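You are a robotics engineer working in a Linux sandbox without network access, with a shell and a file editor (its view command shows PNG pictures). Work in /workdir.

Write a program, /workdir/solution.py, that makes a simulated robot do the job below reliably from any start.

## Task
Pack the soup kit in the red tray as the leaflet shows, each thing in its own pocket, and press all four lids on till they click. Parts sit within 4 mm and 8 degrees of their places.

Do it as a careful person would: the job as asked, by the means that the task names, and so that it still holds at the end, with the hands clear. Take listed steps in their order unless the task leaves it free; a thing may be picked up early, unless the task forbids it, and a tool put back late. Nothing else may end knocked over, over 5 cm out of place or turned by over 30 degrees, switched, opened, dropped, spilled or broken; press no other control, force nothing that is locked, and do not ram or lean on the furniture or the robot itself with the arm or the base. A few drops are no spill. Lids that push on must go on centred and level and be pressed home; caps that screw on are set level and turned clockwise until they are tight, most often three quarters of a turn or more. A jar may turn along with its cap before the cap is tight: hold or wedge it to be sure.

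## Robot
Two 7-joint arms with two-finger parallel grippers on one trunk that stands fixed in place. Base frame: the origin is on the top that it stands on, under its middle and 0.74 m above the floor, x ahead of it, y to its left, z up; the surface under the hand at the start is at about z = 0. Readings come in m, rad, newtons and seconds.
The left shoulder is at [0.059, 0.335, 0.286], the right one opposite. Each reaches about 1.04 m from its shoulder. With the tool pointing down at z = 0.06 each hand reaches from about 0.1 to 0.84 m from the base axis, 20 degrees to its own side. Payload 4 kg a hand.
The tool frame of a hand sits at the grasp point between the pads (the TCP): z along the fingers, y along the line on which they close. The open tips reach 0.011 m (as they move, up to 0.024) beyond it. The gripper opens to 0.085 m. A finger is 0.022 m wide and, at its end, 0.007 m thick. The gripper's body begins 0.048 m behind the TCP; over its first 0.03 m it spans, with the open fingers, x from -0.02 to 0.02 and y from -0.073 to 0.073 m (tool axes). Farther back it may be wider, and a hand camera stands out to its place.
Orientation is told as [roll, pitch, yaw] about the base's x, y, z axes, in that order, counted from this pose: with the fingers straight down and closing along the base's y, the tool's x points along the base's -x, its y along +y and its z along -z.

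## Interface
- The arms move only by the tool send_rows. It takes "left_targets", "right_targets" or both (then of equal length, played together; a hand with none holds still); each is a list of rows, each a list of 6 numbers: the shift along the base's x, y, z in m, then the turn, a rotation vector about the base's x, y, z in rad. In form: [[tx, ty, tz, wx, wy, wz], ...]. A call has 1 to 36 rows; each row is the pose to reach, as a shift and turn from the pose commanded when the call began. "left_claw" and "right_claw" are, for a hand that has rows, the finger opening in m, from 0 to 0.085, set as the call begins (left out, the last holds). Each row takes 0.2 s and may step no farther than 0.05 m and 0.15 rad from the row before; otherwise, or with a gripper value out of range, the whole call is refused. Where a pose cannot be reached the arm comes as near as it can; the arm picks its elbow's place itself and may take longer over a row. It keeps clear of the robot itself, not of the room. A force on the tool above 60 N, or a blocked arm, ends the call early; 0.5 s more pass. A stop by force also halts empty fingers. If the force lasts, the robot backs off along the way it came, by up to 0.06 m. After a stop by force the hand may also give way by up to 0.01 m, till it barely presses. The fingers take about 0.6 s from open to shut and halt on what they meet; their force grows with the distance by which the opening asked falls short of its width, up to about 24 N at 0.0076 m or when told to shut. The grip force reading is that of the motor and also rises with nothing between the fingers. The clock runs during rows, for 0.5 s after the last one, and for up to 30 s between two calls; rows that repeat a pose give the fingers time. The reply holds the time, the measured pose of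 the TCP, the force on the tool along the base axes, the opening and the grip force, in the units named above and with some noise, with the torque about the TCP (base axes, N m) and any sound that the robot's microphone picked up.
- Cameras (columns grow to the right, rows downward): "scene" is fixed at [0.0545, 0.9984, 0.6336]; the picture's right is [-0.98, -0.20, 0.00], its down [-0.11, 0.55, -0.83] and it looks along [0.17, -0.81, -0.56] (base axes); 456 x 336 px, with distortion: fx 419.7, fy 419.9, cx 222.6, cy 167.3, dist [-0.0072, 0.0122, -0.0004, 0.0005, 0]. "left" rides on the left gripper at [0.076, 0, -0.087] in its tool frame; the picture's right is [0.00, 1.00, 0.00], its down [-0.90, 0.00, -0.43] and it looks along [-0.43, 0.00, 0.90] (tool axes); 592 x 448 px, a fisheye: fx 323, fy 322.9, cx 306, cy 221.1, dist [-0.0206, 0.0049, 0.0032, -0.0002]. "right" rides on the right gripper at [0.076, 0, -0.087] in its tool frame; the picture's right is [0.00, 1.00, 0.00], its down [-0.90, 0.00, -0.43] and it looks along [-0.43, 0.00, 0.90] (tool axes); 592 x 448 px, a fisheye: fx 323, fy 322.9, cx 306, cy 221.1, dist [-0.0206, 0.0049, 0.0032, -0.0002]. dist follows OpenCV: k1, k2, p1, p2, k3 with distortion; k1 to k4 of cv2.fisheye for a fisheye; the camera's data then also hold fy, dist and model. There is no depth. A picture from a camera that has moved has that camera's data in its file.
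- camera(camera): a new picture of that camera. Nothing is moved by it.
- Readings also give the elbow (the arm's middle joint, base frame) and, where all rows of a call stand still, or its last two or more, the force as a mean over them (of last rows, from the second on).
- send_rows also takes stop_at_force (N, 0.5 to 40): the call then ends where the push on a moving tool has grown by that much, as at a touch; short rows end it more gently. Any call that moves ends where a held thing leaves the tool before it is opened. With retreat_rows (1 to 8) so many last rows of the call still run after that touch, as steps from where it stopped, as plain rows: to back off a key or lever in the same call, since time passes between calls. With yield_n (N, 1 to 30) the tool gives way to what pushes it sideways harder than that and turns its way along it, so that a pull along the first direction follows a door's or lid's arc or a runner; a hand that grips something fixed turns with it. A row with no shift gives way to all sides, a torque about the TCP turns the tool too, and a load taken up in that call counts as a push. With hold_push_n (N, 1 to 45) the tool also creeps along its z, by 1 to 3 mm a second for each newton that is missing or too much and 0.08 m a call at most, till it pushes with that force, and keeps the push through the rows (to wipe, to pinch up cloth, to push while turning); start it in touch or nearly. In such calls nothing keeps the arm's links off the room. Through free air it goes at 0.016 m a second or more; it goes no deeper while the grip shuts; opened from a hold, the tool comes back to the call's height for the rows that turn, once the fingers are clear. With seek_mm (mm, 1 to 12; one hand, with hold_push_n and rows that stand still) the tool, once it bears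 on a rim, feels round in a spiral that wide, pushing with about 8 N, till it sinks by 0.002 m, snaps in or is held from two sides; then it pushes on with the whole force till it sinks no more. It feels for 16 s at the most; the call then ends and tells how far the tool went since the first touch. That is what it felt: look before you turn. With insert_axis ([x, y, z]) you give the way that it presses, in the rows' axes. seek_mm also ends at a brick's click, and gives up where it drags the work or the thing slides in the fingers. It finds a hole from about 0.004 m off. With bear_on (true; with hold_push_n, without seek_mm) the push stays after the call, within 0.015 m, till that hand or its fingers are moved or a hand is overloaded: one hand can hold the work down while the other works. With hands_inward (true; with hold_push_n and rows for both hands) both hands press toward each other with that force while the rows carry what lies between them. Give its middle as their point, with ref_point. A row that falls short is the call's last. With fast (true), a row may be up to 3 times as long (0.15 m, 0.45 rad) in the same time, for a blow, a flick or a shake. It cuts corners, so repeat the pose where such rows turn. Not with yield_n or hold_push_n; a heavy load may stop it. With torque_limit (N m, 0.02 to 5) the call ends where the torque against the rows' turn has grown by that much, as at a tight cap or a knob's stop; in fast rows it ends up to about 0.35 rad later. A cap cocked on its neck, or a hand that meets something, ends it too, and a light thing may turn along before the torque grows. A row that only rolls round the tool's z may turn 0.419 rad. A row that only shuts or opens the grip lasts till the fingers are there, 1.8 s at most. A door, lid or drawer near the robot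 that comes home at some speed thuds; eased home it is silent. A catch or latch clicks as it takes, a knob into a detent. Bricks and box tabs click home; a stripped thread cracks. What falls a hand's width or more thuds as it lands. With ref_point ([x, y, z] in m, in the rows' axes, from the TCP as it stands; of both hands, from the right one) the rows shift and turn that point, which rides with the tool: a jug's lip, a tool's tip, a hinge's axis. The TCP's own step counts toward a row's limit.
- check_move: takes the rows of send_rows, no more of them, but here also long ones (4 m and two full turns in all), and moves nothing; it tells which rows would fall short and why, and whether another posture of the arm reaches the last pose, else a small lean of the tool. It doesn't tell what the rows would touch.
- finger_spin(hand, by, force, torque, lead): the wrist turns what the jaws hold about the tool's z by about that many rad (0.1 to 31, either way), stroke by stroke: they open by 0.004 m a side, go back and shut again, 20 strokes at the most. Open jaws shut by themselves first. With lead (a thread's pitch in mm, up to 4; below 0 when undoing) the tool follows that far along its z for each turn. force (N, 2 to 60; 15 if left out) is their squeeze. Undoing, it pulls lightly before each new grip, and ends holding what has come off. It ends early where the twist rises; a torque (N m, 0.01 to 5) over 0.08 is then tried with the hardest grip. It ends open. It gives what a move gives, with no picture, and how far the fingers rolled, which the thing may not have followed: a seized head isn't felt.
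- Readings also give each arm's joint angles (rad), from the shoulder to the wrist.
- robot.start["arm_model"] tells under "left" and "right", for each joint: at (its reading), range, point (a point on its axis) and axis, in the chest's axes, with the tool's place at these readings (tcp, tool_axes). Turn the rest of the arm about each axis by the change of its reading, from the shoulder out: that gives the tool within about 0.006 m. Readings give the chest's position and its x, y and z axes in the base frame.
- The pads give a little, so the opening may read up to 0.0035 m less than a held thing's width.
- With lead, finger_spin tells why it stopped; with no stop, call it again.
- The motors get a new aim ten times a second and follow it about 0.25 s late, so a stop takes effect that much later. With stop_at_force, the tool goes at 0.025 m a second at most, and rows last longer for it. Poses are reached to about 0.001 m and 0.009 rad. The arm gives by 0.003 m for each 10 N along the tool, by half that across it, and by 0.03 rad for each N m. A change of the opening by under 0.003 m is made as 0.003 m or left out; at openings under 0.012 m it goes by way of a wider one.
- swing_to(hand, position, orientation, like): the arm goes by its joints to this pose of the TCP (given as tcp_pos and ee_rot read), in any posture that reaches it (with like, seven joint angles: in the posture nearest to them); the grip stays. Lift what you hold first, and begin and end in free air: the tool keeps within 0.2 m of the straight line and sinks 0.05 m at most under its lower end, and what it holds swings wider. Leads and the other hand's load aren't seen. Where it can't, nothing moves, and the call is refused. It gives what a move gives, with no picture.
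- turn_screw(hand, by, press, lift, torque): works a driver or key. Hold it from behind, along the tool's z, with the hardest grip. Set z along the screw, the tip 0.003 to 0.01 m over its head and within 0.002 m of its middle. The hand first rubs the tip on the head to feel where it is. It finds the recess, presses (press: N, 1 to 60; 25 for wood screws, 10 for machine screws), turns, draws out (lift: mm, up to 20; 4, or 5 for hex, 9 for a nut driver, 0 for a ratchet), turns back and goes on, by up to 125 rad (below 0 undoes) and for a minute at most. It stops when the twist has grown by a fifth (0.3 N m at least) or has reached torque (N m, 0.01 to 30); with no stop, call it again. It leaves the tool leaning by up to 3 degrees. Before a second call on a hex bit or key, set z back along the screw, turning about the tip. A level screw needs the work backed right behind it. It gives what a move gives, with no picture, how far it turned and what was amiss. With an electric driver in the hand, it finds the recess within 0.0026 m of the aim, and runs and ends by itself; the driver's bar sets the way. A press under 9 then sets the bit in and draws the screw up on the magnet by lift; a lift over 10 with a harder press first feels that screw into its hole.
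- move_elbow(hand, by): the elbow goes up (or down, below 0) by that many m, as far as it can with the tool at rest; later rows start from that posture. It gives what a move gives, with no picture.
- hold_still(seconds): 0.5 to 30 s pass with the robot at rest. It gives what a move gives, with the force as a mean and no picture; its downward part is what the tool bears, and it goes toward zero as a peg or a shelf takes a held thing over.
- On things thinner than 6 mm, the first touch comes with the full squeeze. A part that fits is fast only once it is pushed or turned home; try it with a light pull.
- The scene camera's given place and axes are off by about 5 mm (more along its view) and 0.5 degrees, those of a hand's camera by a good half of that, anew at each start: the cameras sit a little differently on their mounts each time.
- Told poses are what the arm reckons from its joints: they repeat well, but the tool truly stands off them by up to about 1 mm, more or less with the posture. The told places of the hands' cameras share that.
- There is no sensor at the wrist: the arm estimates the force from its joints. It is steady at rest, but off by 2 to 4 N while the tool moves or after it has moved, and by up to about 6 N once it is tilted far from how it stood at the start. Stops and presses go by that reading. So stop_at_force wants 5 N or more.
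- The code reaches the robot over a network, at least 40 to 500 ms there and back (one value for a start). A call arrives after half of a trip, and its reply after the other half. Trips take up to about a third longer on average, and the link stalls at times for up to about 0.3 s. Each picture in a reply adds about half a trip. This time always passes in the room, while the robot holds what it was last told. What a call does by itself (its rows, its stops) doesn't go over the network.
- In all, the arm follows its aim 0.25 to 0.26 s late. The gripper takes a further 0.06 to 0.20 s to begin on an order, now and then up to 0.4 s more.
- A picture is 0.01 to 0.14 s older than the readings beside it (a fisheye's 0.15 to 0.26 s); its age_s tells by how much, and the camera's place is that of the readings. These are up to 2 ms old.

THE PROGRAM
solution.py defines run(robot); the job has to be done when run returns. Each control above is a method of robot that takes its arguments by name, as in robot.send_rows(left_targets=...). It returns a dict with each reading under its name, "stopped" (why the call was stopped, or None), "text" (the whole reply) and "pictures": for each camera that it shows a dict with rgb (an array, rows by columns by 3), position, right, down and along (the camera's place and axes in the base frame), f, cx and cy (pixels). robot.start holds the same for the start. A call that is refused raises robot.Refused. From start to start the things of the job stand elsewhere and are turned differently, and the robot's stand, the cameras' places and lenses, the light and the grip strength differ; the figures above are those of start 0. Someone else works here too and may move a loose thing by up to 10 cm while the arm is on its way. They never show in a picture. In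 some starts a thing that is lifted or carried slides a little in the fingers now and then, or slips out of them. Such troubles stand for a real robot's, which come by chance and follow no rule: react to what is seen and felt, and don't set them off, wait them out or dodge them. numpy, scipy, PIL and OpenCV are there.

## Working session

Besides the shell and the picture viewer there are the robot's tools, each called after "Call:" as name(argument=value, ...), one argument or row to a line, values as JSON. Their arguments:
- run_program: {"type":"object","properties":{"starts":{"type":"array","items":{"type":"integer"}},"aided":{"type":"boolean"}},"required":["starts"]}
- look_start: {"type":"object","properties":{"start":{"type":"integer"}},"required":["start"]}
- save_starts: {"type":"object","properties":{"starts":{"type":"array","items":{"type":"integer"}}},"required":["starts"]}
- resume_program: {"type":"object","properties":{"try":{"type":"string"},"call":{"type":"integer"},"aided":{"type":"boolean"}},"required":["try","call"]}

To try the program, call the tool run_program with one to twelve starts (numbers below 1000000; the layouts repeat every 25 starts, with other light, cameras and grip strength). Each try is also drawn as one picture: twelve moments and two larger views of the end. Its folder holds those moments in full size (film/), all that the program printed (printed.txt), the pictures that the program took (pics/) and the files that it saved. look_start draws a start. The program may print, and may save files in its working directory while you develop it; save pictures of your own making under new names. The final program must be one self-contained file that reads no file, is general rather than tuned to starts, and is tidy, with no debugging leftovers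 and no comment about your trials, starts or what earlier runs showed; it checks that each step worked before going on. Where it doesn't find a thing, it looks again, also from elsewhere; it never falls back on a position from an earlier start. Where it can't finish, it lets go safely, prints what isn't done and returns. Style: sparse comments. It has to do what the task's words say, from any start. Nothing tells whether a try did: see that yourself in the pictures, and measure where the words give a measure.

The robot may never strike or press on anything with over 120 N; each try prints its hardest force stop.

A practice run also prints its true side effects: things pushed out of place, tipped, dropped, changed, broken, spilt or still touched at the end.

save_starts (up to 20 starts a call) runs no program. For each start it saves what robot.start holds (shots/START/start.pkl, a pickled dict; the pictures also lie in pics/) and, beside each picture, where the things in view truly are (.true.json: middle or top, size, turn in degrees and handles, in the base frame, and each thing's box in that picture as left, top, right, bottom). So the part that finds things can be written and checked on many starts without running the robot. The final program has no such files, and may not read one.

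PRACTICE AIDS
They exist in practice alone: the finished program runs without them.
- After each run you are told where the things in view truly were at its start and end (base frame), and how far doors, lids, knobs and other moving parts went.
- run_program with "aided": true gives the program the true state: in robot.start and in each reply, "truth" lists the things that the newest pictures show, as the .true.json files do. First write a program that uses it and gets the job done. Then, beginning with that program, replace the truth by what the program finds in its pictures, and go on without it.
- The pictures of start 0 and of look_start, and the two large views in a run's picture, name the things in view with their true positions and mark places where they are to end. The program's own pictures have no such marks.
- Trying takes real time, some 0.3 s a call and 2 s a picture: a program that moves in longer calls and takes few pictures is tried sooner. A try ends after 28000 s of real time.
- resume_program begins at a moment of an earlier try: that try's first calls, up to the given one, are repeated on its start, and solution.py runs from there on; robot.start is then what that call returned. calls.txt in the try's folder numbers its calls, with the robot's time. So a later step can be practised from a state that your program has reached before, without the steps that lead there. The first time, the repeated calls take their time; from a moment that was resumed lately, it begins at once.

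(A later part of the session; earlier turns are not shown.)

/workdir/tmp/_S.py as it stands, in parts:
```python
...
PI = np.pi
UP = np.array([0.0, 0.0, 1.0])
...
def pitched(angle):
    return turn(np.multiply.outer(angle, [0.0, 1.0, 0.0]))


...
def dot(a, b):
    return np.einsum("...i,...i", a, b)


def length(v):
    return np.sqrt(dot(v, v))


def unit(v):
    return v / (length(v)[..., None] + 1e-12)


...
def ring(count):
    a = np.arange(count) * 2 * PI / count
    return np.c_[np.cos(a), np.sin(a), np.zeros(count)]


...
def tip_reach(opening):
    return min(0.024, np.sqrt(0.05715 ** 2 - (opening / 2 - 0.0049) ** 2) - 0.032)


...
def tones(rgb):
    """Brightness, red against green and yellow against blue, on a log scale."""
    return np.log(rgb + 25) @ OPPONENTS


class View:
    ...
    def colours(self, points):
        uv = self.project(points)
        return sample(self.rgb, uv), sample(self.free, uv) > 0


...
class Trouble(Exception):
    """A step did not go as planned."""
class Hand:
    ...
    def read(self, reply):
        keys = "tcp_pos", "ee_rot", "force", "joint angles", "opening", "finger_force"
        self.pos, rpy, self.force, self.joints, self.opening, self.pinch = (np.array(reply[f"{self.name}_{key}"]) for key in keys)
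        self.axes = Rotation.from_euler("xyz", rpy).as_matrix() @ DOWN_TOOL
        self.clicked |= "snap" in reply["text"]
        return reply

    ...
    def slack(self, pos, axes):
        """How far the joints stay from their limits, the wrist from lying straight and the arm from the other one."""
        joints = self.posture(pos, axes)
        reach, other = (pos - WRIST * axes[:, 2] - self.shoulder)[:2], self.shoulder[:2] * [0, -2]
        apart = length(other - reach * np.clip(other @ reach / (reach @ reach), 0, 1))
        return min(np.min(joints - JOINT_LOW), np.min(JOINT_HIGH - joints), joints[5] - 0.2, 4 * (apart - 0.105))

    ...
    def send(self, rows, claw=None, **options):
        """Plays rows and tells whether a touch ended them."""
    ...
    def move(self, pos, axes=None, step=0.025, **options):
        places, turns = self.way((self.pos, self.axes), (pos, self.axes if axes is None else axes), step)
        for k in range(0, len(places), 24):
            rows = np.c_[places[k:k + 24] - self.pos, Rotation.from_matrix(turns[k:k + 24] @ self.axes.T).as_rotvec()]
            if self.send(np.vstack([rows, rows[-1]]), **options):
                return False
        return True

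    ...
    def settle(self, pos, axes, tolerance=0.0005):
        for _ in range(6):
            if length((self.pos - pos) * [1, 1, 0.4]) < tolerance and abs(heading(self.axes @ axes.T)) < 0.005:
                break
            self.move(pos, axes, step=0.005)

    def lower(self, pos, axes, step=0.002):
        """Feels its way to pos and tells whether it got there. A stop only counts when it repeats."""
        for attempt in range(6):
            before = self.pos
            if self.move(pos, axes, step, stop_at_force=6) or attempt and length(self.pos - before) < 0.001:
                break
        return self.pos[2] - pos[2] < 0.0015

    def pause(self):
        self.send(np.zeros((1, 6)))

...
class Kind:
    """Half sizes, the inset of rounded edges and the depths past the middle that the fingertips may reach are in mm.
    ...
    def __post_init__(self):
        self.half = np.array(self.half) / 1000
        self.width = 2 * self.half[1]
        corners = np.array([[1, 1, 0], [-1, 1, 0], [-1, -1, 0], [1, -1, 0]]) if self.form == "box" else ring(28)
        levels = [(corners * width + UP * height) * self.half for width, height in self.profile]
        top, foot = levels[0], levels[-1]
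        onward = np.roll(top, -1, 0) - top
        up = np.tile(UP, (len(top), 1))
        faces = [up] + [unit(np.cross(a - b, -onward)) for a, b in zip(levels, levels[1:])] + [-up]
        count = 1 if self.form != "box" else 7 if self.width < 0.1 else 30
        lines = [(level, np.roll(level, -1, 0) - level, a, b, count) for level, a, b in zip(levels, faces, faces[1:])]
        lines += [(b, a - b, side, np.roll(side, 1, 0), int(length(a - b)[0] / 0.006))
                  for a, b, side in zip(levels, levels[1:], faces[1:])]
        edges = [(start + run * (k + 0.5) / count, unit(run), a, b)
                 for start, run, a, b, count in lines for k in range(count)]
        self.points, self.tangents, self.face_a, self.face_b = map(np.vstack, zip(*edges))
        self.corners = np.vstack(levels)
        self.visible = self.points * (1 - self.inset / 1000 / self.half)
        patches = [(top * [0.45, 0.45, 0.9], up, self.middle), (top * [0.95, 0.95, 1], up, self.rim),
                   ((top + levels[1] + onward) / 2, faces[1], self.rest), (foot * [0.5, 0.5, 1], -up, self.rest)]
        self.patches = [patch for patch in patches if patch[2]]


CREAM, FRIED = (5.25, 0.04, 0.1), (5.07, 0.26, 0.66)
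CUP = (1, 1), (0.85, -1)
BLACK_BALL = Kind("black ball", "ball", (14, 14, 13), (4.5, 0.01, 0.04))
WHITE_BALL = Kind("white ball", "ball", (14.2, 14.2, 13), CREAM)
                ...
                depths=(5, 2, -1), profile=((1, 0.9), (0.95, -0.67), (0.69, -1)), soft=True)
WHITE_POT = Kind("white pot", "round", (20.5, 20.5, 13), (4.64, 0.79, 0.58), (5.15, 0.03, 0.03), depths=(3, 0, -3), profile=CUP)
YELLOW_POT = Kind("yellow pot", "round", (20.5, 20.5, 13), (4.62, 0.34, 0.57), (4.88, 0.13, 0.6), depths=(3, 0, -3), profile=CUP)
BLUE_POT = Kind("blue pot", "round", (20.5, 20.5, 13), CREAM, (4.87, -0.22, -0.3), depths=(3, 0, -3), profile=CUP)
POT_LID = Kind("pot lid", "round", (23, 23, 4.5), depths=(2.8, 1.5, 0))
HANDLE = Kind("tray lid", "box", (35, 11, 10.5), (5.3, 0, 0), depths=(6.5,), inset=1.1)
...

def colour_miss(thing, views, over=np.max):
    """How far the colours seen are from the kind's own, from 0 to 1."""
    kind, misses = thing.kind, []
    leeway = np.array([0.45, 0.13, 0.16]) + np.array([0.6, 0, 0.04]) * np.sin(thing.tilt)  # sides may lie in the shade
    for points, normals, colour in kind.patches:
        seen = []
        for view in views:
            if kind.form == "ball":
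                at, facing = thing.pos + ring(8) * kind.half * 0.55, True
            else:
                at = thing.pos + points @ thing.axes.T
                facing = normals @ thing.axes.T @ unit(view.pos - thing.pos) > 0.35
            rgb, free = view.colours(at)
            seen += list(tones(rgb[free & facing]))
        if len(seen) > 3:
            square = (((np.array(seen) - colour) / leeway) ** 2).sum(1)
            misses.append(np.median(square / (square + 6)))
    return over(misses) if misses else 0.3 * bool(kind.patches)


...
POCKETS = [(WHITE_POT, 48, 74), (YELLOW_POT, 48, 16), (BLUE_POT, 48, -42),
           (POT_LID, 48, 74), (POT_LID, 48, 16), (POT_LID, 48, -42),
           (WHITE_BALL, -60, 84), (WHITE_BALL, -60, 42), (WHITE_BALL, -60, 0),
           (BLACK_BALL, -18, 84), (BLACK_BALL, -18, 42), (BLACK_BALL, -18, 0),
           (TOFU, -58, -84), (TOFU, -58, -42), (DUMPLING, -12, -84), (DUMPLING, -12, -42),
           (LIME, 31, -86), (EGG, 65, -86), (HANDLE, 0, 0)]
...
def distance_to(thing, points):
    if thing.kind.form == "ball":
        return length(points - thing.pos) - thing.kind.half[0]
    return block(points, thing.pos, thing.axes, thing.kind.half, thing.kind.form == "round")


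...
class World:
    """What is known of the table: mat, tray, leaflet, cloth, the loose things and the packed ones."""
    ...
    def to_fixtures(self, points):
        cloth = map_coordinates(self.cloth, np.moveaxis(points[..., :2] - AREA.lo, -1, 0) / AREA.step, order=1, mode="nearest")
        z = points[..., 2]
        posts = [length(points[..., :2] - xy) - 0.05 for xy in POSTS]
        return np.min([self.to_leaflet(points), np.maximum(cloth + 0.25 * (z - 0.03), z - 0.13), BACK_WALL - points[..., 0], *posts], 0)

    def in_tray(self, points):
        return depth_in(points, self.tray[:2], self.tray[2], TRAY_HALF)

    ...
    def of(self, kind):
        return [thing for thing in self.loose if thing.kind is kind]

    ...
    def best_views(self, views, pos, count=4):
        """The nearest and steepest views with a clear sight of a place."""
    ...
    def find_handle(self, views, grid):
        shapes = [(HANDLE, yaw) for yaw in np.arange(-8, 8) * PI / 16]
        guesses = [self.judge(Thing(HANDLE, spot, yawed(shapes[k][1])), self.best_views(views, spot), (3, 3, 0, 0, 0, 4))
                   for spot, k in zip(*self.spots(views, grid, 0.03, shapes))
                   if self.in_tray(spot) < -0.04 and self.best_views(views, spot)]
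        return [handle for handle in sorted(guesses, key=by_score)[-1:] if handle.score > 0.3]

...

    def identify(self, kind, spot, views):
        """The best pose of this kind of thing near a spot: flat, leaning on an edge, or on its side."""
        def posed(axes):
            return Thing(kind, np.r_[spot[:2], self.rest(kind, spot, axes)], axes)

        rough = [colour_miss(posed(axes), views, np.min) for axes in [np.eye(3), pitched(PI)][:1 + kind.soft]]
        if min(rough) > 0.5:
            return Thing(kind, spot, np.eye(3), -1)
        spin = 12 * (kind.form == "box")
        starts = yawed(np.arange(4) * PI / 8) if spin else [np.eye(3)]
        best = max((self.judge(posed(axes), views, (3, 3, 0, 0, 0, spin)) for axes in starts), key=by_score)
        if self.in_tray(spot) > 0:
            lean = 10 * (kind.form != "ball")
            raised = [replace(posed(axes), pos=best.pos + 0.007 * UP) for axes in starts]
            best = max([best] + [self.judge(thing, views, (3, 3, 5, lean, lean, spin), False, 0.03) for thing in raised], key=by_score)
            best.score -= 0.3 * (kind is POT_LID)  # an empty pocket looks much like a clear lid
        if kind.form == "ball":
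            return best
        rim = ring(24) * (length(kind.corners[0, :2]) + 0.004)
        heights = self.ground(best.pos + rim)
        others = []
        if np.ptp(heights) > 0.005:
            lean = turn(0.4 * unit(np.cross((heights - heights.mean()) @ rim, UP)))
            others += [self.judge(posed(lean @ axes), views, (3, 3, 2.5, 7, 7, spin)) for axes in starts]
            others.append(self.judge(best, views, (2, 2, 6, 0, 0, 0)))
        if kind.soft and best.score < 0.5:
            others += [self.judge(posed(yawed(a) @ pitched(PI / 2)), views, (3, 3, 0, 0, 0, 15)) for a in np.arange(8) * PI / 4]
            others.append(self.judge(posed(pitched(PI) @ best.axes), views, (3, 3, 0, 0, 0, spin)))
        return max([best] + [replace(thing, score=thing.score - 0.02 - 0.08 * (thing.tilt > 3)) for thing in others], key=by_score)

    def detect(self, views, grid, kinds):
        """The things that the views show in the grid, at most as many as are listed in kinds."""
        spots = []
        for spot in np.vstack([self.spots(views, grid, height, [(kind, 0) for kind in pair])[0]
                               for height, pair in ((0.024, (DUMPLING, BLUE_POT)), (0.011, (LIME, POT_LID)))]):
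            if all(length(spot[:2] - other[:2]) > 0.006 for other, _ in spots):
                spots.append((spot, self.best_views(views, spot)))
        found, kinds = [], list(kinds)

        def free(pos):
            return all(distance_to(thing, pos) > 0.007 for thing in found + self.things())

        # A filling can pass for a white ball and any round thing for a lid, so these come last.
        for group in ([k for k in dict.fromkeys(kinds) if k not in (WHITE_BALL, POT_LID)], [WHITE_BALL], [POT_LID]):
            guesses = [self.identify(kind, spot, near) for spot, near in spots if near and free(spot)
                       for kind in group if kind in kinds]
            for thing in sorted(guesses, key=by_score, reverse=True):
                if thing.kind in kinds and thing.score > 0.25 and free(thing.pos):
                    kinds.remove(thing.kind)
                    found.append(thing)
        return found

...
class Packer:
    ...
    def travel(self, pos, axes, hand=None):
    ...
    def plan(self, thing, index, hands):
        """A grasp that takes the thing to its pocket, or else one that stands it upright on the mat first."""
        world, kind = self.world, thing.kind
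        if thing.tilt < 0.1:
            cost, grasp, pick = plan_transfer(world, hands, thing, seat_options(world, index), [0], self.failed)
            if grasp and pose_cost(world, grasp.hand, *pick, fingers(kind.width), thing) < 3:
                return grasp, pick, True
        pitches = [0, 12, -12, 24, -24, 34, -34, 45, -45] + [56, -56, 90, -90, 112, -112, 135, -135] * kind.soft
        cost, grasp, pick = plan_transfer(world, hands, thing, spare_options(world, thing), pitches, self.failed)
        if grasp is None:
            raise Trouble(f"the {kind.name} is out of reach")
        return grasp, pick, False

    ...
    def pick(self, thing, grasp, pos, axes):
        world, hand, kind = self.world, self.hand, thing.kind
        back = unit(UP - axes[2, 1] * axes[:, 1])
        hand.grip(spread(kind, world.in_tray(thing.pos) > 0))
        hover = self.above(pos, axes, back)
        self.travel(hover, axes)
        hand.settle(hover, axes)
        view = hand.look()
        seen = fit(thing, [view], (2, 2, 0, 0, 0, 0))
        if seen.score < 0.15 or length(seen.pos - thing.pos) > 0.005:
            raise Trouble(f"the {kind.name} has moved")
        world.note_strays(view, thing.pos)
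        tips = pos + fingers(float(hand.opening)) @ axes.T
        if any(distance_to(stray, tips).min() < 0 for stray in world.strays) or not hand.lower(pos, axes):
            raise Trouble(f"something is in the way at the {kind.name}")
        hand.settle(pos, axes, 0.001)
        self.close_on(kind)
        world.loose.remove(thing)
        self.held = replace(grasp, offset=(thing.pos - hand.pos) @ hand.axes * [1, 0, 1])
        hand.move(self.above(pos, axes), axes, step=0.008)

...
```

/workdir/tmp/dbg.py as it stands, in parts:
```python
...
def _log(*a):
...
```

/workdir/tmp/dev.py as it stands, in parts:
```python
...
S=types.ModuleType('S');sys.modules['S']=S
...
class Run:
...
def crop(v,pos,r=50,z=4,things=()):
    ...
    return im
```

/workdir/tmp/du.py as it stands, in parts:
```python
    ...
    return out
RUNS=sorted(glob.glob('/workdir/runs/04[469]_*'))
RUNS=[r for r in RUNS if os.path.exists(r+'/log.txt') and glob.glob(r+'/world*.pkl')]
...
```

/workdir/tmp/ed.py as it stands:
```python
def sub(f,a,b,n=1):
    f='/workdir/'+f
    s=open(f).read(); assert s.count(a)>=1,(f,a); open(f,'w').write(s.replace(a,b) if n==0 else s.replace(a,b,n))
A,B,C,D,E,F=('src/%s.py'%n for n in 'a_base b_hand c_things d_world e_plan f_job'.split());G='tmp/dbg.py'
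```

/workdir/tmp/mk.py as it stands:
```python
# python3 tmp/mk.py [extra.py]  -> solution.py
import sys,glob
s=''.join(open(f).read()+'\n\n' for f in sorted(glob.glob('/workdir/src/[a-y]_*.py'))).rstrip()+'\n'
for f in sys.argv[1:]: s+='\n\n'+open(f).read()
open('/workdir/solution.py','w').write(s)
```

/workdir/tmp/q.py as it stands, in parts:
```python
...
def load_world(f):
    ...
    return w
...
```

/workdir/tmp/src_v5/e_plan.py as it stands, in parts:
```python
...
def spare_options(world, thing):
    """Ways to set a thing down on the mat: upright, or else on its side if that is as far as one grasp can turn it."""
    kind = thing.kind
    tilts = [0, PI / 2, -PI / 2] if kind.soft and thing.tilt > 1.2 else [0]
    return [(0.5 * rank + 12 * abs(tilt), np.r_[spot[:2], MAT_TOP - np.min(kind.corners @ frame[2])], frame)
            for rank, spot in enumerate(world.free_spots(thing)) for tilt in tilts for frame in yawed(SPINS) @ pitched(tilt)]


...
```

```bash
cd /workdir/tmp && python3 - <<'E'
from ed import *
s=open('/workdir/'+C).read()
a=s.index('def colour_miss(')
s=s[:a]+'''def colour_miss(thing, views, over=np.max):
    """How far the colours seen are from the kind's own, from 0 to 1. Faces that look sideways may lie in the shade."""
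    kind, misses = thing.kind, []
    for points, normals, colour in kind.patches:
        normals, squares = normals @ thing.axes.T, []
        for view in views:
            if kind.form == "ball":
                at, facing, shade = thing.pos + ring(8) * kind.half * 0.55, True, 0.0
            else:
                at, facing = thing.pos + points @ thing.axes.T, normals @ unit(view.pos - thing.pos) > 0.35
                shade = np.minimum(1 - normals[:, 2:], 1)
            rgb, free = view.colours(at)
            miss = (tones(rgb) - colour) / ([0.45, 0.13, 0.16] + shade * np.array([0.6, 0.02, 0.06]))
            squares += list(dot(miss, miss)[free & facing])
        if len(squares) > 3:
            misses.append(1 - 6 / (np.median(squares) + 6))
    return over(misses) if misses else 0.3 * bool(kind.patches)
'''
a=s.index('CREAM, FRIED');b=s.index('BLACK_BALL = Kind')
s=s[:a]+'''def pot(name, filling, wall):
    return Kind(name, "round", (20.5, 20.5, 13), filling, wall, wall, depths=(3, 0, -3), profile=((1, 1), (0.85, -1)))


CREAM, FRIED = (5.25, 0.04, 0.1), (5.07, 0.26, 0.66)
'''+s[b:]
a=s.index('WHITE_POT = Kind');b=s.index('POT_LID = Kind')
s=s[:a]+'''WHITE_POT = pot("white pot", (4.64, 0.79, 0.58), (5.15, 0.03, 0.03))
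YELLOW_POT = pot("yellow pot", (4.62, 0.34, 0.57), (4.88, 0.13, 0.6))
BLUE_POT = pot("blue pot", CREAM, (4.87, -0.22, -0.3))
'''+s[b:]
s=s.replace('depths=(2.8, 1.5, 0))','depths=(2.8, 1.5, 0, -2, -4))')
s=s.replace('''        self.corners = np.vstack(levels)
''','''        self.corners = np.vstack(levels)
        self.lying = np.arccos(-faces[1][0, 2])
''')
s=s.replace('''        self.width = 2 * self.half[1]
''','''        self.width = 2 * self.half[1]
        self.topples = bool(self.rest)
''')
open('/workdir/'+C,'w').write(s)
sub(D,'[:1 + kind.soft]]','[:1 + kind.topples]]')
sub(D,'if kind.soft and best.score < 0.5:','if kind.topples and best.score < 0.5:')
sub(D,'pitched(PI / 2)), views, (3, 3, 0, 0, 0, 15))','pitched(kind.lying)), views, (3, 3, 0, 0, 0, 15))')
sub(E,'tilts = [0, PI / 2, -PI / 2] if kind.soft and thing.tilt > 1.2 else [0]','tilts = [0, kind.lying, -kind.lying] if thing.tilt > 1.2 else [0]')
sub(F,'135, -135] * kind.soft','135, -135] * kind.topples')
sub(F,'''        if thing.tilt < 0.1:
            cost''','''        if thing.tilt < 0.1 and not (kind is POT_LID and world.in_tray(thing.pos) > 0):
            cost''')
sub(F,'''        if any(distance_to(stray, tips).min() < 0 for stray in world.strays) or not hand.lower(pos, axes):
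            raise Trouble(f"something is in the way at the {kind.name}")
        hand.settle(pos, axes, 0.001)
''','''        if any(distance_to(stray, tips).min() < 0 for stray in world.strays) or not hand.lower(pos, axes):
            raise Trouble(f"something is in the way at the {kind.name}")
        hand.settle(pos, axes, 0.001)
        if kind is POT_LID and world.in_tray(thing.pos) > 0 and not hand.lower(pos - 0.005 * UP, axes, 0.001):
            hand.move(hand.pos + 0.001 * UP, axes)  # the pockets let the fingers go no deeper
''')
E
grep -n "spare_options" -A8 ../src/e_plan.py | head -20
python3 du.py | cut -c1-150
cat > redo.py <<'E'
# re-run the survey of a run offline: python3 redo.py run [call of the world]
from q import *
import re,time
def resurvey(run,n=None):
    R=Run(run);ws=sorted(int(re.findall(r'world(\d+)',f)[0]) for f in glob.glob(run+'/world*.pkl'));n=n or ws[0]
    old=load_world(run+'/world%d.pkl'%n)
    st=max(int(l.split()[0]) for l in open(run+'/log.txt') if re.match(r'\s*\d+\s+\S+\s+survey',l) and int(l.split()[0])<n)
    V=[R.view(k) for k in R.meta if st<=k<=n]
    w=S.World(V,old.tray,old.packed);w.loose=w.find_handle(V,S.AREA)
    w.loose+=w.detect(V,S.AREA,[S.POCKETS[i][0] for i in range(18) if i not in old.packed])
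    return old,w,V
if __name__=='__main__':
  for a in sys.argv[1:]:
    run,_,n=a.partition(':');t0=time.time()
    old,w,V=resurvey('/workdir/runs/'+run,int(n) if n else None)
    ch=[]
    for t in w.loose:
        o=min(old.of(t.kind),key=lambda o:S.length(o.pos-t.pos),default=None)
        if o is None or S.length(o.pos-t.pos)>0.003 or abs(o.tilt-t.tilt)>0.15: ch.append((t.kind.name,(t.pos*1000).round().tolist(),round(np.degrees(t.tilt)),round(t.score,2)))
    print(a,len(old.loose),len(w.loose),'min',{k.name:round(float(min(t.score for t in w.of(k))),2) for k in (S.WHITE_POT,S.YELLOW_POT,S.BLUE_POT,S.TOFU,S.DUMPLING) if w.of(k)},'changed',ch,'%.0fs'%(time.time()-t0),flush=True)
E
(python3 redo.py 049_start108 049_start114 049_start117 049_start120 049_start121 046_start100 046_start102 > r_a.txt &  python3 redo.py 049_start122 049_start123 049_start124 044_start9 044_start16 046_start105 046_start110 > r_b.txt; wait); cat r_a.txt r_b.txt
```

```text
100:def spare_options(world, thing):
101-    """Ways to set a thing down on the mat: upright, or else on its side if that is as far as one grasp can turn it."""
102-    kind = thing.kind
103-    tilts = [0, kind.lying, -kind.lying] if thing.tilt > 1.2 else [0]
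104-    return [(0.5 * rank + 12 * abs(tilt), np.r_[spot[:2], MAT_TOP - np.min(kind.corners @ frame[2])], frame)
105-            for rank, spot in enumerate(world.free_spots(thing)) for tilt in tilts for frame in yawed(SPINS) @ pitched(tilt)]
106-
107-
108-def plan_put(world, grasp, options, like, without=None, bound=np.inf):
/044_start11 759 5 side 0.76/[0.04 0.07 0.02 0.08] | other 0.44/[0.27 0.32 0.03 0.11] | up 0.41/[0.49 0.41 0.07] down 0.49/[0.19 0.02] | ident tilt 88
/044_start15 698 5 side 0.75/[0.03 0.05 0.03 0.03] | other 0.46/[0.3  0.38 0.04 0.08] | up 0.39/[0.47 0.45 0.03] down 0.48/[0.11 0.04] | ident tilt 88
/044_start19 858 5 side 0.73/[0.03 0.08 0.03 0.06] | other 0.49/[0.29 0.43 0.03 0.37] | up 0.42/[0.49 0.43 0.08] down 0.54/[0.18 0.03] | ident tilt 88
s/044_start3 882 5 side 0.75/[0.03 0.05 0.03 0.12] | other 0.48/[0.29 0.4  0.03 0.03] | up 0.42/[0.45 0.47 0.07] down 0.51/[0.18 0.04] | ident tilt 88
046_start105 744 5 side 0.75/[0.06 0.09 0.03 0.03] | other 0.46/[0.24 0.39 0.03 0.05] | up 0.36/[0.43 0.45 0.04] down 0.49/[0.08 0.04] | ident tilt 88
046_start118 758 5 side 0.73/[0.04 0.09 0.04 0.03] | other 0.44/[0.31 0.31 0.05 0.08] | up 0.40/[0.48 0.42 0.06] down 0.53/[0.15 0.05] | ident tilt 88
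049_start108 803 5 side 0.77/[0.03 0.04] | other 0.52/[0.3  0.41 0.03 0.05] | up 0.47/[0.47 0.29 0.02] down 0.50/[0.19 0.03] | ident tilt 88
049_start108 942 5 side 0.80/[0.05 0.06 0.03 0.04] | other 0.51/[0.41 0.4  0.05 0.06] | up 0.45/[0.45 0.32 0.03] down 0.54/[0.08 0.04] | ident tilt 88
049_start121 844 5 side 0.77/[0.08 0.28 0.02 0.06] | other 0.48/[0.32 0.41 0.02 0.37] | up 0.39/[0.45 0.44 0.03] down 0.50/[0.13 0.02] | ident tilt 88
049_start121 964 5 side 0.63/[0.02 0.11 0.03 0.14] | other 0.46/[0.35 0.31 0.08 0.02] | up 0.38/[0.39 0.42 0.02] down 0.55/[0.07 0.08] | ident tilt 88
049_start121 1007 5 side 0.64/[0.11 0.2  0.02 0.09] | other 0.46/[0.31 0.57 0.02 0.02] | up 0.34/[0.46 0.61 0.18] down 0.51/[0.22 0.03] | ident tilt 8
049_start121 1143 5 side 0.59/[0.1  0.19 0.03 0.2 ] | other 0.45/[0.3  0.45 0.03 0.02] | up 0.36/[0.45 0.6  0.06] down 0.51/[0.2  0.03] | ident tilt 8
049_start122 786 5 side 0.74/[0.02 0.06 0.04 0.13] | other 0.45/[0.33 0.3  0.06 0.09] | up 0.43/[0.5  0.42 0.08] down 0.55/[0.18 0.06] | ident tilt 88
Still running in the background as job /tmp/bash_jobs.1000/c0585427415f (pid 27058).
```

```bash
cd /workdir/tmp && cat r_a.txt r_b.txt
```

```text
049_start108 19 19 min {'white pot': 0.79, 'yellow pot': 0.71, 'blue pot': 0.6, 'tofu': 0.67, 'dumpling': 0.71} changed [] 86s
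049_start114 19 19 min {'white pot': 0.74, 'yellow pot': 0.81, 'blue pot': 0.58, 'tofu': 0.67, 'dumpling': 0.68} changed [] 84s
049_start117 19 19 min {'white pot': 0.76, 'yellow pot': 0.57, 'blue pot': 0.7, 'tofu': 0.69, 'dumpling': 0.65} changed [] 78s
049_start120 19 19 min {'white pot': 0.53, 'yellow pot': 0.62, 'blue pot': 0.73, 'tofu': 0.7, 'dumpling': 0.72} changed [] 91s
049_start121 19 19 min {'white pot': 0.56, 'yellow pot': 0.63, 'blue pot': 0.57, 'tofu': 0.61, 'dumpling': 0.69} changed [] 86s
046_start100 19 19 min {'white pot': 0.61, 'yellow pot': 0.74, 'blue pot': 0.74, 'tofu': 0.65, 'dumpling': 0.69} changed [] 86s
049_start122 19 19 min {'white pot': 0.56, 'yellow pot': 0.72, 'blue pot': 0.55, 'tofu': 0.69, 'dumpling': 0.56} changed [] 81s
049_start123 19 19 min {'white pot': 0.61, 'yellow pot': 0.59, 'blue pot': 0.53, 'tofu': 0.69, 'dumpling': 0.67} changed [] 83s
049_start124 19 19 min {'white pot': 0.8, 'yellow pot': 0.64, 'blue pot': 0.56, 'tofu': 0.68, 'dumpling': 0.63} changed [] 81s
044_start9 19 19 min {'white pot': 0.56, 'yellow pot': 0.78, 'blue pot': 0.47, 'tofu': 0.69, 'dumpling': 0.71} changed [] 89s
044_start16 19 19 min {'white pot': 0.71, 'yellow pot': 0.59, 'blue pot': 0.53, 'tofu': 0.71, 'dumpling': 0.69} changed [] 100s
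046_start105 19 19 min {'white pot': 0.82, 'yellow pot': 0.81, 'blue pot': 0.57, 'tofu': 0.71, 'dumpling': 0.7} changed [] 88s
```

```bash
cd /workdir/tmp && kill -- -$(cat /tmp/bash_jobs.1000/c0585427415f/pid) 2>/dev/null; python3 - <<'E'
from ed import *
sub(D,'def identify(self, kind, spot, views):','def identify(self, kind, spot, views, thorough=True):')
sub(D,'''        rough = [colour_miss(posed(axes), views, np.min) for axes in [np.eye(3), pitched(PI)][:1 + kind.topples]]''','''        topples = thorough and bool(kind.rest)
        rough = [colour_miss(posed(axes), views, np.min) for axes in [np.eye(3), pitched(PI)][:1 + topples]]''')
sub(D,'if kind.topples and best.score < 0.5:','if topples and best.score < 0.5:')
sub(D,'''        for group in ([k for k in dict.fromkeys(kinds) if k not in (WHITE_BALL, POT_LID)], [WHITE_BALL], [POT_LID]):
            guesses = [self.identify(kind, spot, near) for spot, near in spots if near and free(spot)
                       for kind in group if kind in kinds]
            for thing in sorted(guesses, key=by_score, reverse=True):
                if thing.kind in kinds and thing.score > 0.25 and free(thing.pos):''','''        first = [kind for kind in dict.fromkeys(kinds) if kind not in (WHITE_BALL, POT_LID)]
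        for group, thorough in ((first, False), (first, True), ([WHITE_BALL], True), ([POT_LID], True)):
            guesses = [self.identify(kind, spot, near, thorough) for spot, near in spots if near and free(spot)
                       for kind in group if kind in kinds]
            for thing in sorted(guesses, key=by_score, reverse=True):
                if thing.kind in kinds and thing.score > (0.25 if thorough else 0.48) and free(thing.pos):''')
sub(C,'''        self.topples = bool(self.rest)
''','')
sub(F,'* kind.topples','* bool(kind.rest)')
sub(C,'''            rgb, free = view.colours(at)
            miss''','''            rgb, free = view.colours(at)
            miss''')
E
(python3 redo.py 049_start108 049_start121 049_start114:266 > r_a.txt &  python3 redo.py 049_start122 044_start9 046_start105 > r_b.txt; wait); cat r_a.txt r_b.txt
cat > r6.py <<'E'
_aim0=Packer.aim
_D={"done":set(),"rng":None}
def _aim(self,index):
    if _D["rng"] is None: _D["rng"]=np.random.default_rng(int(abs(self.world.tray[0]*1e7))%100000)
    rng=_D["rng"]
    if index not in _D["done"] and index in _DROP:
        _D["done"].add(index);h=self.hand;w=self.world
        for _ in range(50):
            f=rng.uniform(0.45,1.0)
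            p=h.pos+(w.seats[index].pos-h.pos)*[f,f,0]+np.r_[rng.normal(0,.025,2),0]
            if w.to_fixtures(p[None])[0]>0.07 and h.slack(p,h.axes)>0.1 and w.in_tray(p)>-0.03: break
        d=unit(p-h.pos)
        self.travel(p-0.03*d,h.axes)
        h.send(np.c_[np.outer([.015,.03,.045,.06],d),np.zeros((4,3))],claw=h.opening+0.012)
        _log("DROP",self.held.kind.name,"at",p*1000,"tray",(p-[*w.tray[:2],0])*1000)
        raise Trouble("dropped on purpose")
    return _aim0(self,index)
Packer.aim=_aim
_DROP=range(6)
LIMIT=16
_missing0=Packer.missing
_transfer0=Packer.transfer
def _transfer(self,index):
    if index>max(_DROP): _log("PRINT all placed"); print("all placed"); raise SystemExit
    _transfer0(self,index)
Packer.transfer=_transfer
_rec0=Packer.recover
def _rec(self):
    self.hand.pause()
    _rec0(self)
Packer.recover=_rec
E
```

```text
049_start108 19 19 min {'white pot': 0.79, 'yellow pot': 0.71, 'blue pot': 0.6, 'tofu': 0.67, 'dumpling': 0.71} changed [] 33s
049_start121 19 19 min {'white pot': 0.56, 'yellow pot': 0.63, 'blue pot': 0.57, 'tofu': 0.61, 'dumpling': 0.69} changed [] 31s
049_start114:266 16 16 min {'tofu': 0.69, 'dumpling': 0.62} changed [] 15s
049_start122 19 19 min {'white pot': 0.56, 'yellow pot': 0.72, 'blue pot': 0.55, 'tofu': 0.69, 'dumpling': 0.56} changed [] 36s
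044_start9 19 19 min {'white pot': 0.56, 'yellow pot': 0.78, 'blue pot': 0.47, 'tofu': 0.69, 'dumpling': 0.71} changed [] 37s
046_start105 19 19 min {'white pot': 0.82, 'yellow pot': 0.81, 'blue pot': 0.57, 'tofu': 0.71, 'dumpling': 0.7} changed [] 30s
```

```bash
cd /workdir && python3 - <<'E'
s=open('tmp/r6.py').read()
s=s[:s.index('_rec0=')].replace('        raise Trouble("dropped','        self.held=None\n        raise Trouble("dropped')
open('tmp/r6.py','w').write(s)
E
cat > tmp/r7.py <<'E'
def _resume(p):
    p.packed.update(range(3))
_transfer0=Packer.transfer
def _transfer(self,index):
    if index>3: raise SystemExit
    _transfer0(self,index)
Packer.transfer=_transfer
LIMIT=2
E
python3 tmp/mk.py tmp/dbg.py tmp/r7.py
```

```text
(no output)
```

Call:
resume_program(
  try="049_start114",
  call=205,
  aided=true,
)

```text
start 114: the program ran to its end; ended at 836 s after 222 calls; force stops 0; side effects: none; picture: runs/050_start114/film.png
truly, at the start (base frame, m): black soup ball middle [0.137, 0.28, 0.013], turned 105.0 degrees; black soup ball middle [0.229, 0.407, 0.023], turned -93.0 degrees; black soup ball middle [0.229, 0.482, 0.023], turned -78.0 degrees; white fish ball middle [0.311, 0.335, 0.023], turned -89.0 degrees; white fish ball middle [0.152, 0.445, 0.013], turned -135.0 degrees; white fish ball middle [0.156, 0.342, 0.013], turned -36.0 degrees; fried tofu piece middle [0.38, 0.339, 0.022], turned 159.0 degrees; fried tofu piece middle [0.391, 0.404, 0.022], turned -99.0 degrees; dumpling middle [0.472, 0.33, 0.024], turned -91.0 degrees; dumpling middle [0.507, 0.424, 0.024], turned 66.0 degrees; small lime middle [0.384, 0.461, 0.023], turned 123.0 degrees; braised quail egg middle [0.543, 0.519, 0.011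], turned 76.0 degrees; white seasoning pot middle [0.227, 0.22, 0.023], turned 141.0 degrees; yellow seasoning pot middle [0.221, 0.074, 0.023], turned -74.0 degrees; blue seasoning pot middle [0.138, 0.188, 0.013], turned -91.0 degrees; pot lid middle [0.254, -0.115, 0.015], turned -96.0 degrees
truly, at the end (base frame, m): black soup ball middle [0.137, 0.28, 0.013], turned 105.0 degrees; black soup ball middle [0.229, 0.407, 0.023], turned -93.0 degrees; black soup ball middle [0.229, 0.482, 0.023], turned -78.0 degrees; white fish ball middle [0.311, 0.335, 0.023], turned -89.0 degrees; white fish ball middle [0.152, 0.445, 0.013], turned -135.0 degrees; white fish ball middle [0.156, 0.342, 0.013], turned -36.0 degrees; fried tofu piece middle [0.38, 0.339, 0.022], turned 159.0 degrees; fried tofu piece middle [0.391, 0.404, 0.022], turned -99.0 degrees; dumpling middle [0.472, 0.33, 0.024], turned -91.0 degrees; dumpling middle [0.507, 0.424, 0.024], turned 66.0 degrees; small lime middle [0.384, 0.461, 0.023], turned 123.0 degrees; braised quail egg middle [0.543, 0.519, 0.011], turned 76.0 degrees; white seasoning pot middle [0.431, 0.245, 0.026], turned 172.0 degrees; yellow seasoning pot middle [0.43, 0.189, 0.026], turned -89.0 degrees; blue seasoning pot middle [0.43, 0.13, 0.026], turned -75.0 degrees; pot lid middle [0.364, 0.172, 0.019], turned -149.0 degrees
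87 Trouble: the pot lid is out of reach
153 Trouble: the pot lid is out of reach
219 Trouble: the pot lid is out of reach
222 Not done: pot lid, pot lid, pot lid, white ball, white ball, white ball, black ball, black ball, black ball, tofu, tofu, dumpling, dumpling, lime, egg, tray lid
calls 222 t 836.3 cpu 54
```

```bash
cd /workdir/tmp && python3 - <<'E'
from q import *
for f in ('049_start114/world266','050_start114/world87','050_start114/world153'):
    w=load_world('/workdir/runs/%s.pkl'%f)
    print([((t.pos*1000).round(1).tolist(),round(np.degrees(t.tilt))) for t in w.of(S.POT_LID)])
R=Run('/workdir/runs/050_start114');w=load_world('/workdir/runs/050_start114/world87.pkl')
t=min(w.of(S.POT_LID),key=lambda t:S.length(t.pos[:2]-w.tray[:2]))
V=w.best_views([R.view(n) for n in R.meta if n<=87],t.pos,6)
cv2.imwrite('o.png',np.vstack([np.hstack([crop(v,t.pos,r=70,z=2,things=th) for v in V[:4]]) for th in ([],[t])])[:,:,::-1])
E
```

```text
[([94.9, -182.5, 4.5], 0), ([92.1, -71.0, 4.5], 0), ([364.8, 171.6, 17.5], 0)]
[([94.6, -182.2, 4.5], 0), ([92.0, -70.8, 4.5], 0), ([364.9, 170.8, 17.5], 0)]
[([94.7, -182.4, 4.5], 0), ([92.1, -70.7, 4.5], 0), ([364.7, 171.5, 17.5], 0)]
```

View /workdir/tmp/o.png

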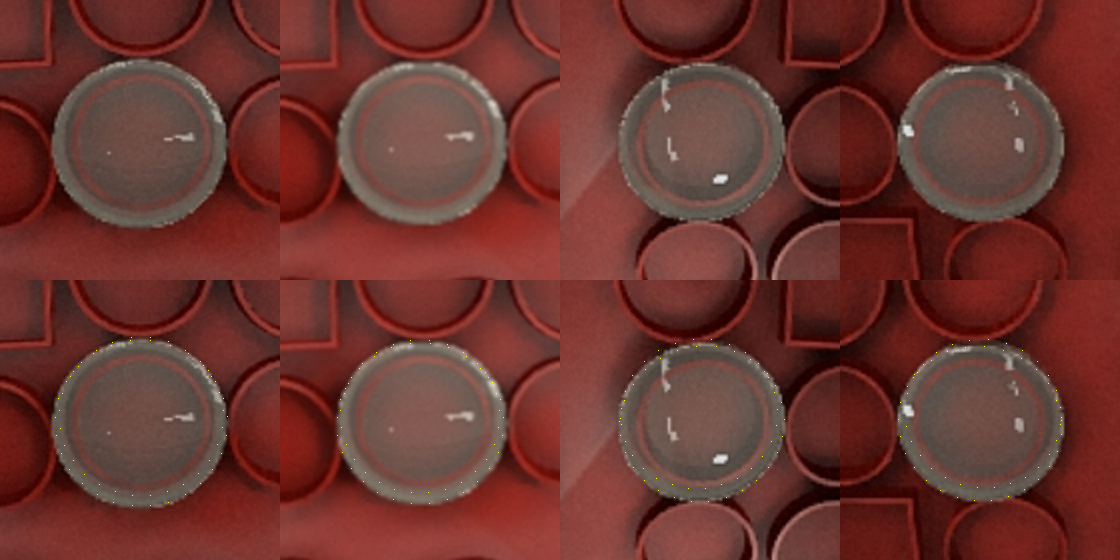

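```bash
cd /workdir/tmp && python3 - <<'E'
from ed import *
sub(C,'depths=(2.8, 1.5, 0, -2, -4))','depths=(2.8, 1.5, 0, -2.5, -5))')
sub(F,'''        if kind is POT_LID and world.in_tray(thing.pos) > 0 and not hand.lower(pos - 0.005 * UP, axes, 0.001):
            hand.move(hand.pos + 0.001 * UP, axes)  # the pockets let the fingers go no deeper
''','''        short = grasp.offset[2] - tip_reach(kind.width) + kind.depths[0] / 1000
        if kind is POT_LID and short > 0.003 and not hand.lower(pos - short * UP, axes, 0.001):
            hand.move(hand.pos + 0.001 * UP, axes)  # among the pockets the fingers get no deeper
''')
E
cd ..; python3 tmp/mk.py tmp/dbg.py tmp/r7.py
```

```text
(no output)
```

Call:
resume_program(
  try="049_start114",
  call=205,
  aided=true,
)

```text
start 114: the program ran to its end; ended at 667 s after 155 calls; force stops 0; side effects: none; picture: runs/051_start114/film.png
truly, at the start (base frame, m): black soup ball middle [0.137, 0.28, 0.013], turned 105.0 degrees; black soup ball middle [0.229, 0.407, 0.023], turned -93.0 degrees; black soup ball middle [0.229, 0.482, 0.023], turned -78.0 degrees; white fish ball middle [0.311, 0.335, 0.023], turned -89.0 degrees; white fish ball middle [0.152, 0.445, 0.013], turned -135.0 degrees; white fish ball middle [0.156, 0.342, 0.013], turned -36.0 degrees; fried tofu piece middle [0.38, 0.339, 0.022], turned 159.0 degrees; fried tofu piece middle [0.391, 0.404, 0.022], turned -99.0 degrees; dumpling middle [0.472, 0.33, 0.024], turned -91.0 degrees; dumpling middle [0.507, 0.424, 0.024], turned 66.0 degrees; small lime middle [0.384, 0.461, 0.023], turned 123.0 degrees; braised quail egg middle [0.543, 0.519, 0.011], turned 76.0 degrees; white seasoning pot middle [0.227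, 0.22, 0.023], turned 141.0 degrees; yellow seasoning pot middle [0.221, 0.074, 0.023], turned -74.0 degrees; blue seasoning pot middle [0.138, 0.188, 0.013], turned -91.0 degrees; pot lid middle [0.254, -0.115, 0.015], turned -96.0 degrees
truly, at the end (base frame, m): black soup ball middle [0.137, 0.28, 0.013], turned 105.0 degrees; black soup ball middle [0.229, 0.407, 0.023], turned -93.0 degrees; black soup ball middle [0.229, 0.482, 0.023], turned -78.0 degrees; white fish ball middle [0.311, 0.335, 0.023], turned -89.0 degrees; white fish ball middle [0.152, 0.445, 0.013], turned -135.0 degrees; white fish ball middle [0.156, 0.342, 0.013], turned -36.0 degrees; fried tofu piece middle [0.38, 0.339, 0.022], turned 159.0 degrees; fried tofu piece middle [0.391, 0.404, 0.022], turned -99.0 degrees; dumpling middle [0.472, 0.33, 0.024], turned -91.0 degrees; dumpling middle [0.507, 0.424, 0.024], turned 66.0 degrees; small lime middle [0.384, 0.461, 0.023], turned 123.0 degrees; braised quail egg middle [0.543, 0.519, 0.011], turned 76.0 degrees; white seasoning pot middle [0.431, 0.248, 0.026], turned 171.0 degrees; yellow seasoning pot middle [0.431, 0.191, 0.026], turned -89.0 degrees; blue seasoning pot middle [0.43, 0.131, 0.026], turned -75.0 degrees; pot lid middle [0.431, 0.248, 0.037], turned -106.0 degrees
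```

```bash
cd /workdir && awk '$1>=86' runs/051_start114/log.txt | grep -v settle | cut -c1-190; python3 tmp/mk.py tmp/dbg.py tmp/r6.py
```

```text
  87  537.9     found 16 of 16 trli(419,-83,31)0.59 li(384,460,23)0.80 eg(543,517,11)0.79 blba(138,279,13)0.75 blba(231,481,23)0.72 blba(230,405,23)0.71 to(392,403,22)0.71 du(473,328,24)0.70
  87  537.9  transfer 3
  87  537.9   plan [<right off [ 0.   0.  27.2] pitch 0>, [[364.7 170.9  44.7], ax(yaw 180 slant 0)], False] cpu 2.9
  87  537.9   use right
  90  562.8   grip 58.0 -> at [ 400.  -399.8  299.8] ax(yaw 180 slant 0) F [0.4 0.  0.8] open 58.5/0.0N 
 101  576.5      strays <black ball [365.  171.9  46.7] tilt 0 yaw 0 s0.51>
 101  576.5   locate <pot lid [364.6 172.   17.5] tilt 0 yaw 0 s0.44> | true pot lid [-0.6  0.   1.5] 
 101  576.5   plan [<right off [ 0.   0.  27.2] pitch 0>, [[364.6 172.   44.7], ax(yaw 180 slant 0)], False] 
 101  576.5   pick <pot lid [364.6 172.   17.5] tilt 0 yaw 0 s0.44> <right off [ 0.   0.  27.2] pitch 0> [364.6 172.   44.7] ax(yaw 180 slant 0)
 102  580.1    grip 50.0 -> at [226.7 170.8  84.5] ax(yaw -180 slant 34) F [-0.7 -0.3  0.6] open 50.4/0.0N 
 107  585.1    fit in pick <pot lid [364.4 172.   17.5] tilt 0 yaw 0 s0.80> moved [-0.2  0.   0. ] colour 0.00  | true pot lid [-0.4  0.   1.5]
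 107  585.1      strays <black ball [376.6 172.   41. ] tilt 0 yaw 0 s0.42>
 108  590.8    lower True to [364.6 172.   44.7] at [365.3 172.1  44.7] ax(yaw -180 slant 0) F [-0.2 -0.1  1.2] open 50.4/0.2N 
 109  593.2    lower False to [364.6 172.   36.9] at [364.9 173.1  41.4] ax(yaw -180 slant 0) F [-0.8 -1.   7.1] open 50.4/1.1N 
 111  596.4    grip 0.0 -> at [364.9 173.3  42.7] ax(yaw 180 slant 0) F [-0.6 -1.4  7.1] open 45.3/29.7N 
 112  598.5   set_aside <pot lid [364.6 172.   17.5] tilt 0 yaw 0 s0.44>
 114  601.8    bring [[240.5 170.   39.7], ax(yaw 180 slant 0)] 
 115  607.4     SLIDE pot lid [ 0.2 -0.7 -1.9] tilt 1
 116  608.6    lower True to [240.5 170.   39.7] at [240.4 170.5  40. ] ax(yaw 180 slant 0) F [-0.7 -0.1 -0.4] open 45.3/29.2N 
 116  608.6    let_go
 117  610.4     grip 50.0 -> at [240.4 170.6  40. ] ax(yaw 180 slant 0) F [-0.7 -0.1 -0.4] open 50.1/0.0N 
 118  613.0  transfer 3
 118  613.0   plan [<right off [ 3.   0.  19.4] pitch 0>, [[237.  170.   33.9], ax(yaw 180 slant 0)], True] 
 118  613.0   use right
 119  614.9   grip 58.0 -> at [240.5 169.9  83.5] ax(yaw 180 slant 0) F [-0.5  0.1  0.5] open 57.9/0.0N 
 122  617.1   locate <pot lid [239.9 172.1  14.5] tilt 0 yaw 0 s0.68> | true pot lid [ 0.1 -1.1  0.5] 
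 122  617.1   plan [<right off [ 3.   0.  19.4] pitch 0>, [[236.9 172.1  33.9], ax(yaw 180 slant 0)], True] 
 122  617.1   pick <pot lid [239.9 172.1  14.5] tilt 0 yaw 0 s0.68> <right off [ 3.   0.  19.4] pitch 0> [236.9 172.1  33.9] ax(yaw 180 slant 0)
 123  619.8    grip 58.0 -> at [164.3 169.9  97.9] ax(yaw -180 slant 0) F [-0.4 -0.9 -0.7] open 57.9/0.1N 
 126  622.0    fit in pick <pot lid [241.4 170.4  14.5] tilt 0 yaw 0 s0.73> moved [ 1.4 -1.7  0. ] colour 0.00  | true pot lid [-1.4  0.6  0.5]
 126  622.0      strays <egg [320.  241.8  39.2] tilt 0 yaw 0 s0.41>
 127  628.9    lower True to [236.9 172.1  33.9] at [236.7 172.4  33.8] ax(yaw -180 slant 0) F [ 0.1 -0.6  0.5] open 57.9/0.0N 
 128  630.9    grip 0.0 -> at [236.7 172.4  33.8] ax(yaw -180 slant 0) F [ 0.  -0.5  0.6] open 45.3/31.9N 
 129  633.1   press_on 3
 133  637.6    held pot lid true offset in tool [ 0.3 -0.  -0.3] open 45.3
 133  637.6    fit in check_hold <pot lid [378.8 193.8  98.7] tilt 0 yaw -135 s0.70> moved [ 0.  0. -2.] colour 0.00  | true pot lid [0.2 0.2 2.3]
 133  637.6    fit in aim <white pot [430.7 246.7  26. ] tilt 0 yaw 90 s0.89> moved [0.2 1.3 0. ] colour 0.03  | true white seasoning pot [-0.7  0.3  0. ]
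 140  645.7    bring [[428.4 244.4  56.3], ax(yaw -135 slant 0)] 
 141  648.5    lower True to [428.4 244.4  66.3] at [429.  244.3  66.1] ax(yaw -135 slant 0) F [-0.3  0.   1.6] open 45.3/32.2N 
 149  657.6    lower True to [428.4 244.4  59.3] at [428.5 244.6  59.6] ax(yaw -135 slant 0) F [-0.6 -0.1  0.6] open 45.3/31.8N 
 153  663.2    HEARD snap
 153  663.2    let_go
 154  665.4     grip 50.0 -> at [428.8 245.9  55.3] ax(yaw -135 slant 1) F [0.1 0.2 0.6] open 50.1/0.1N 
```

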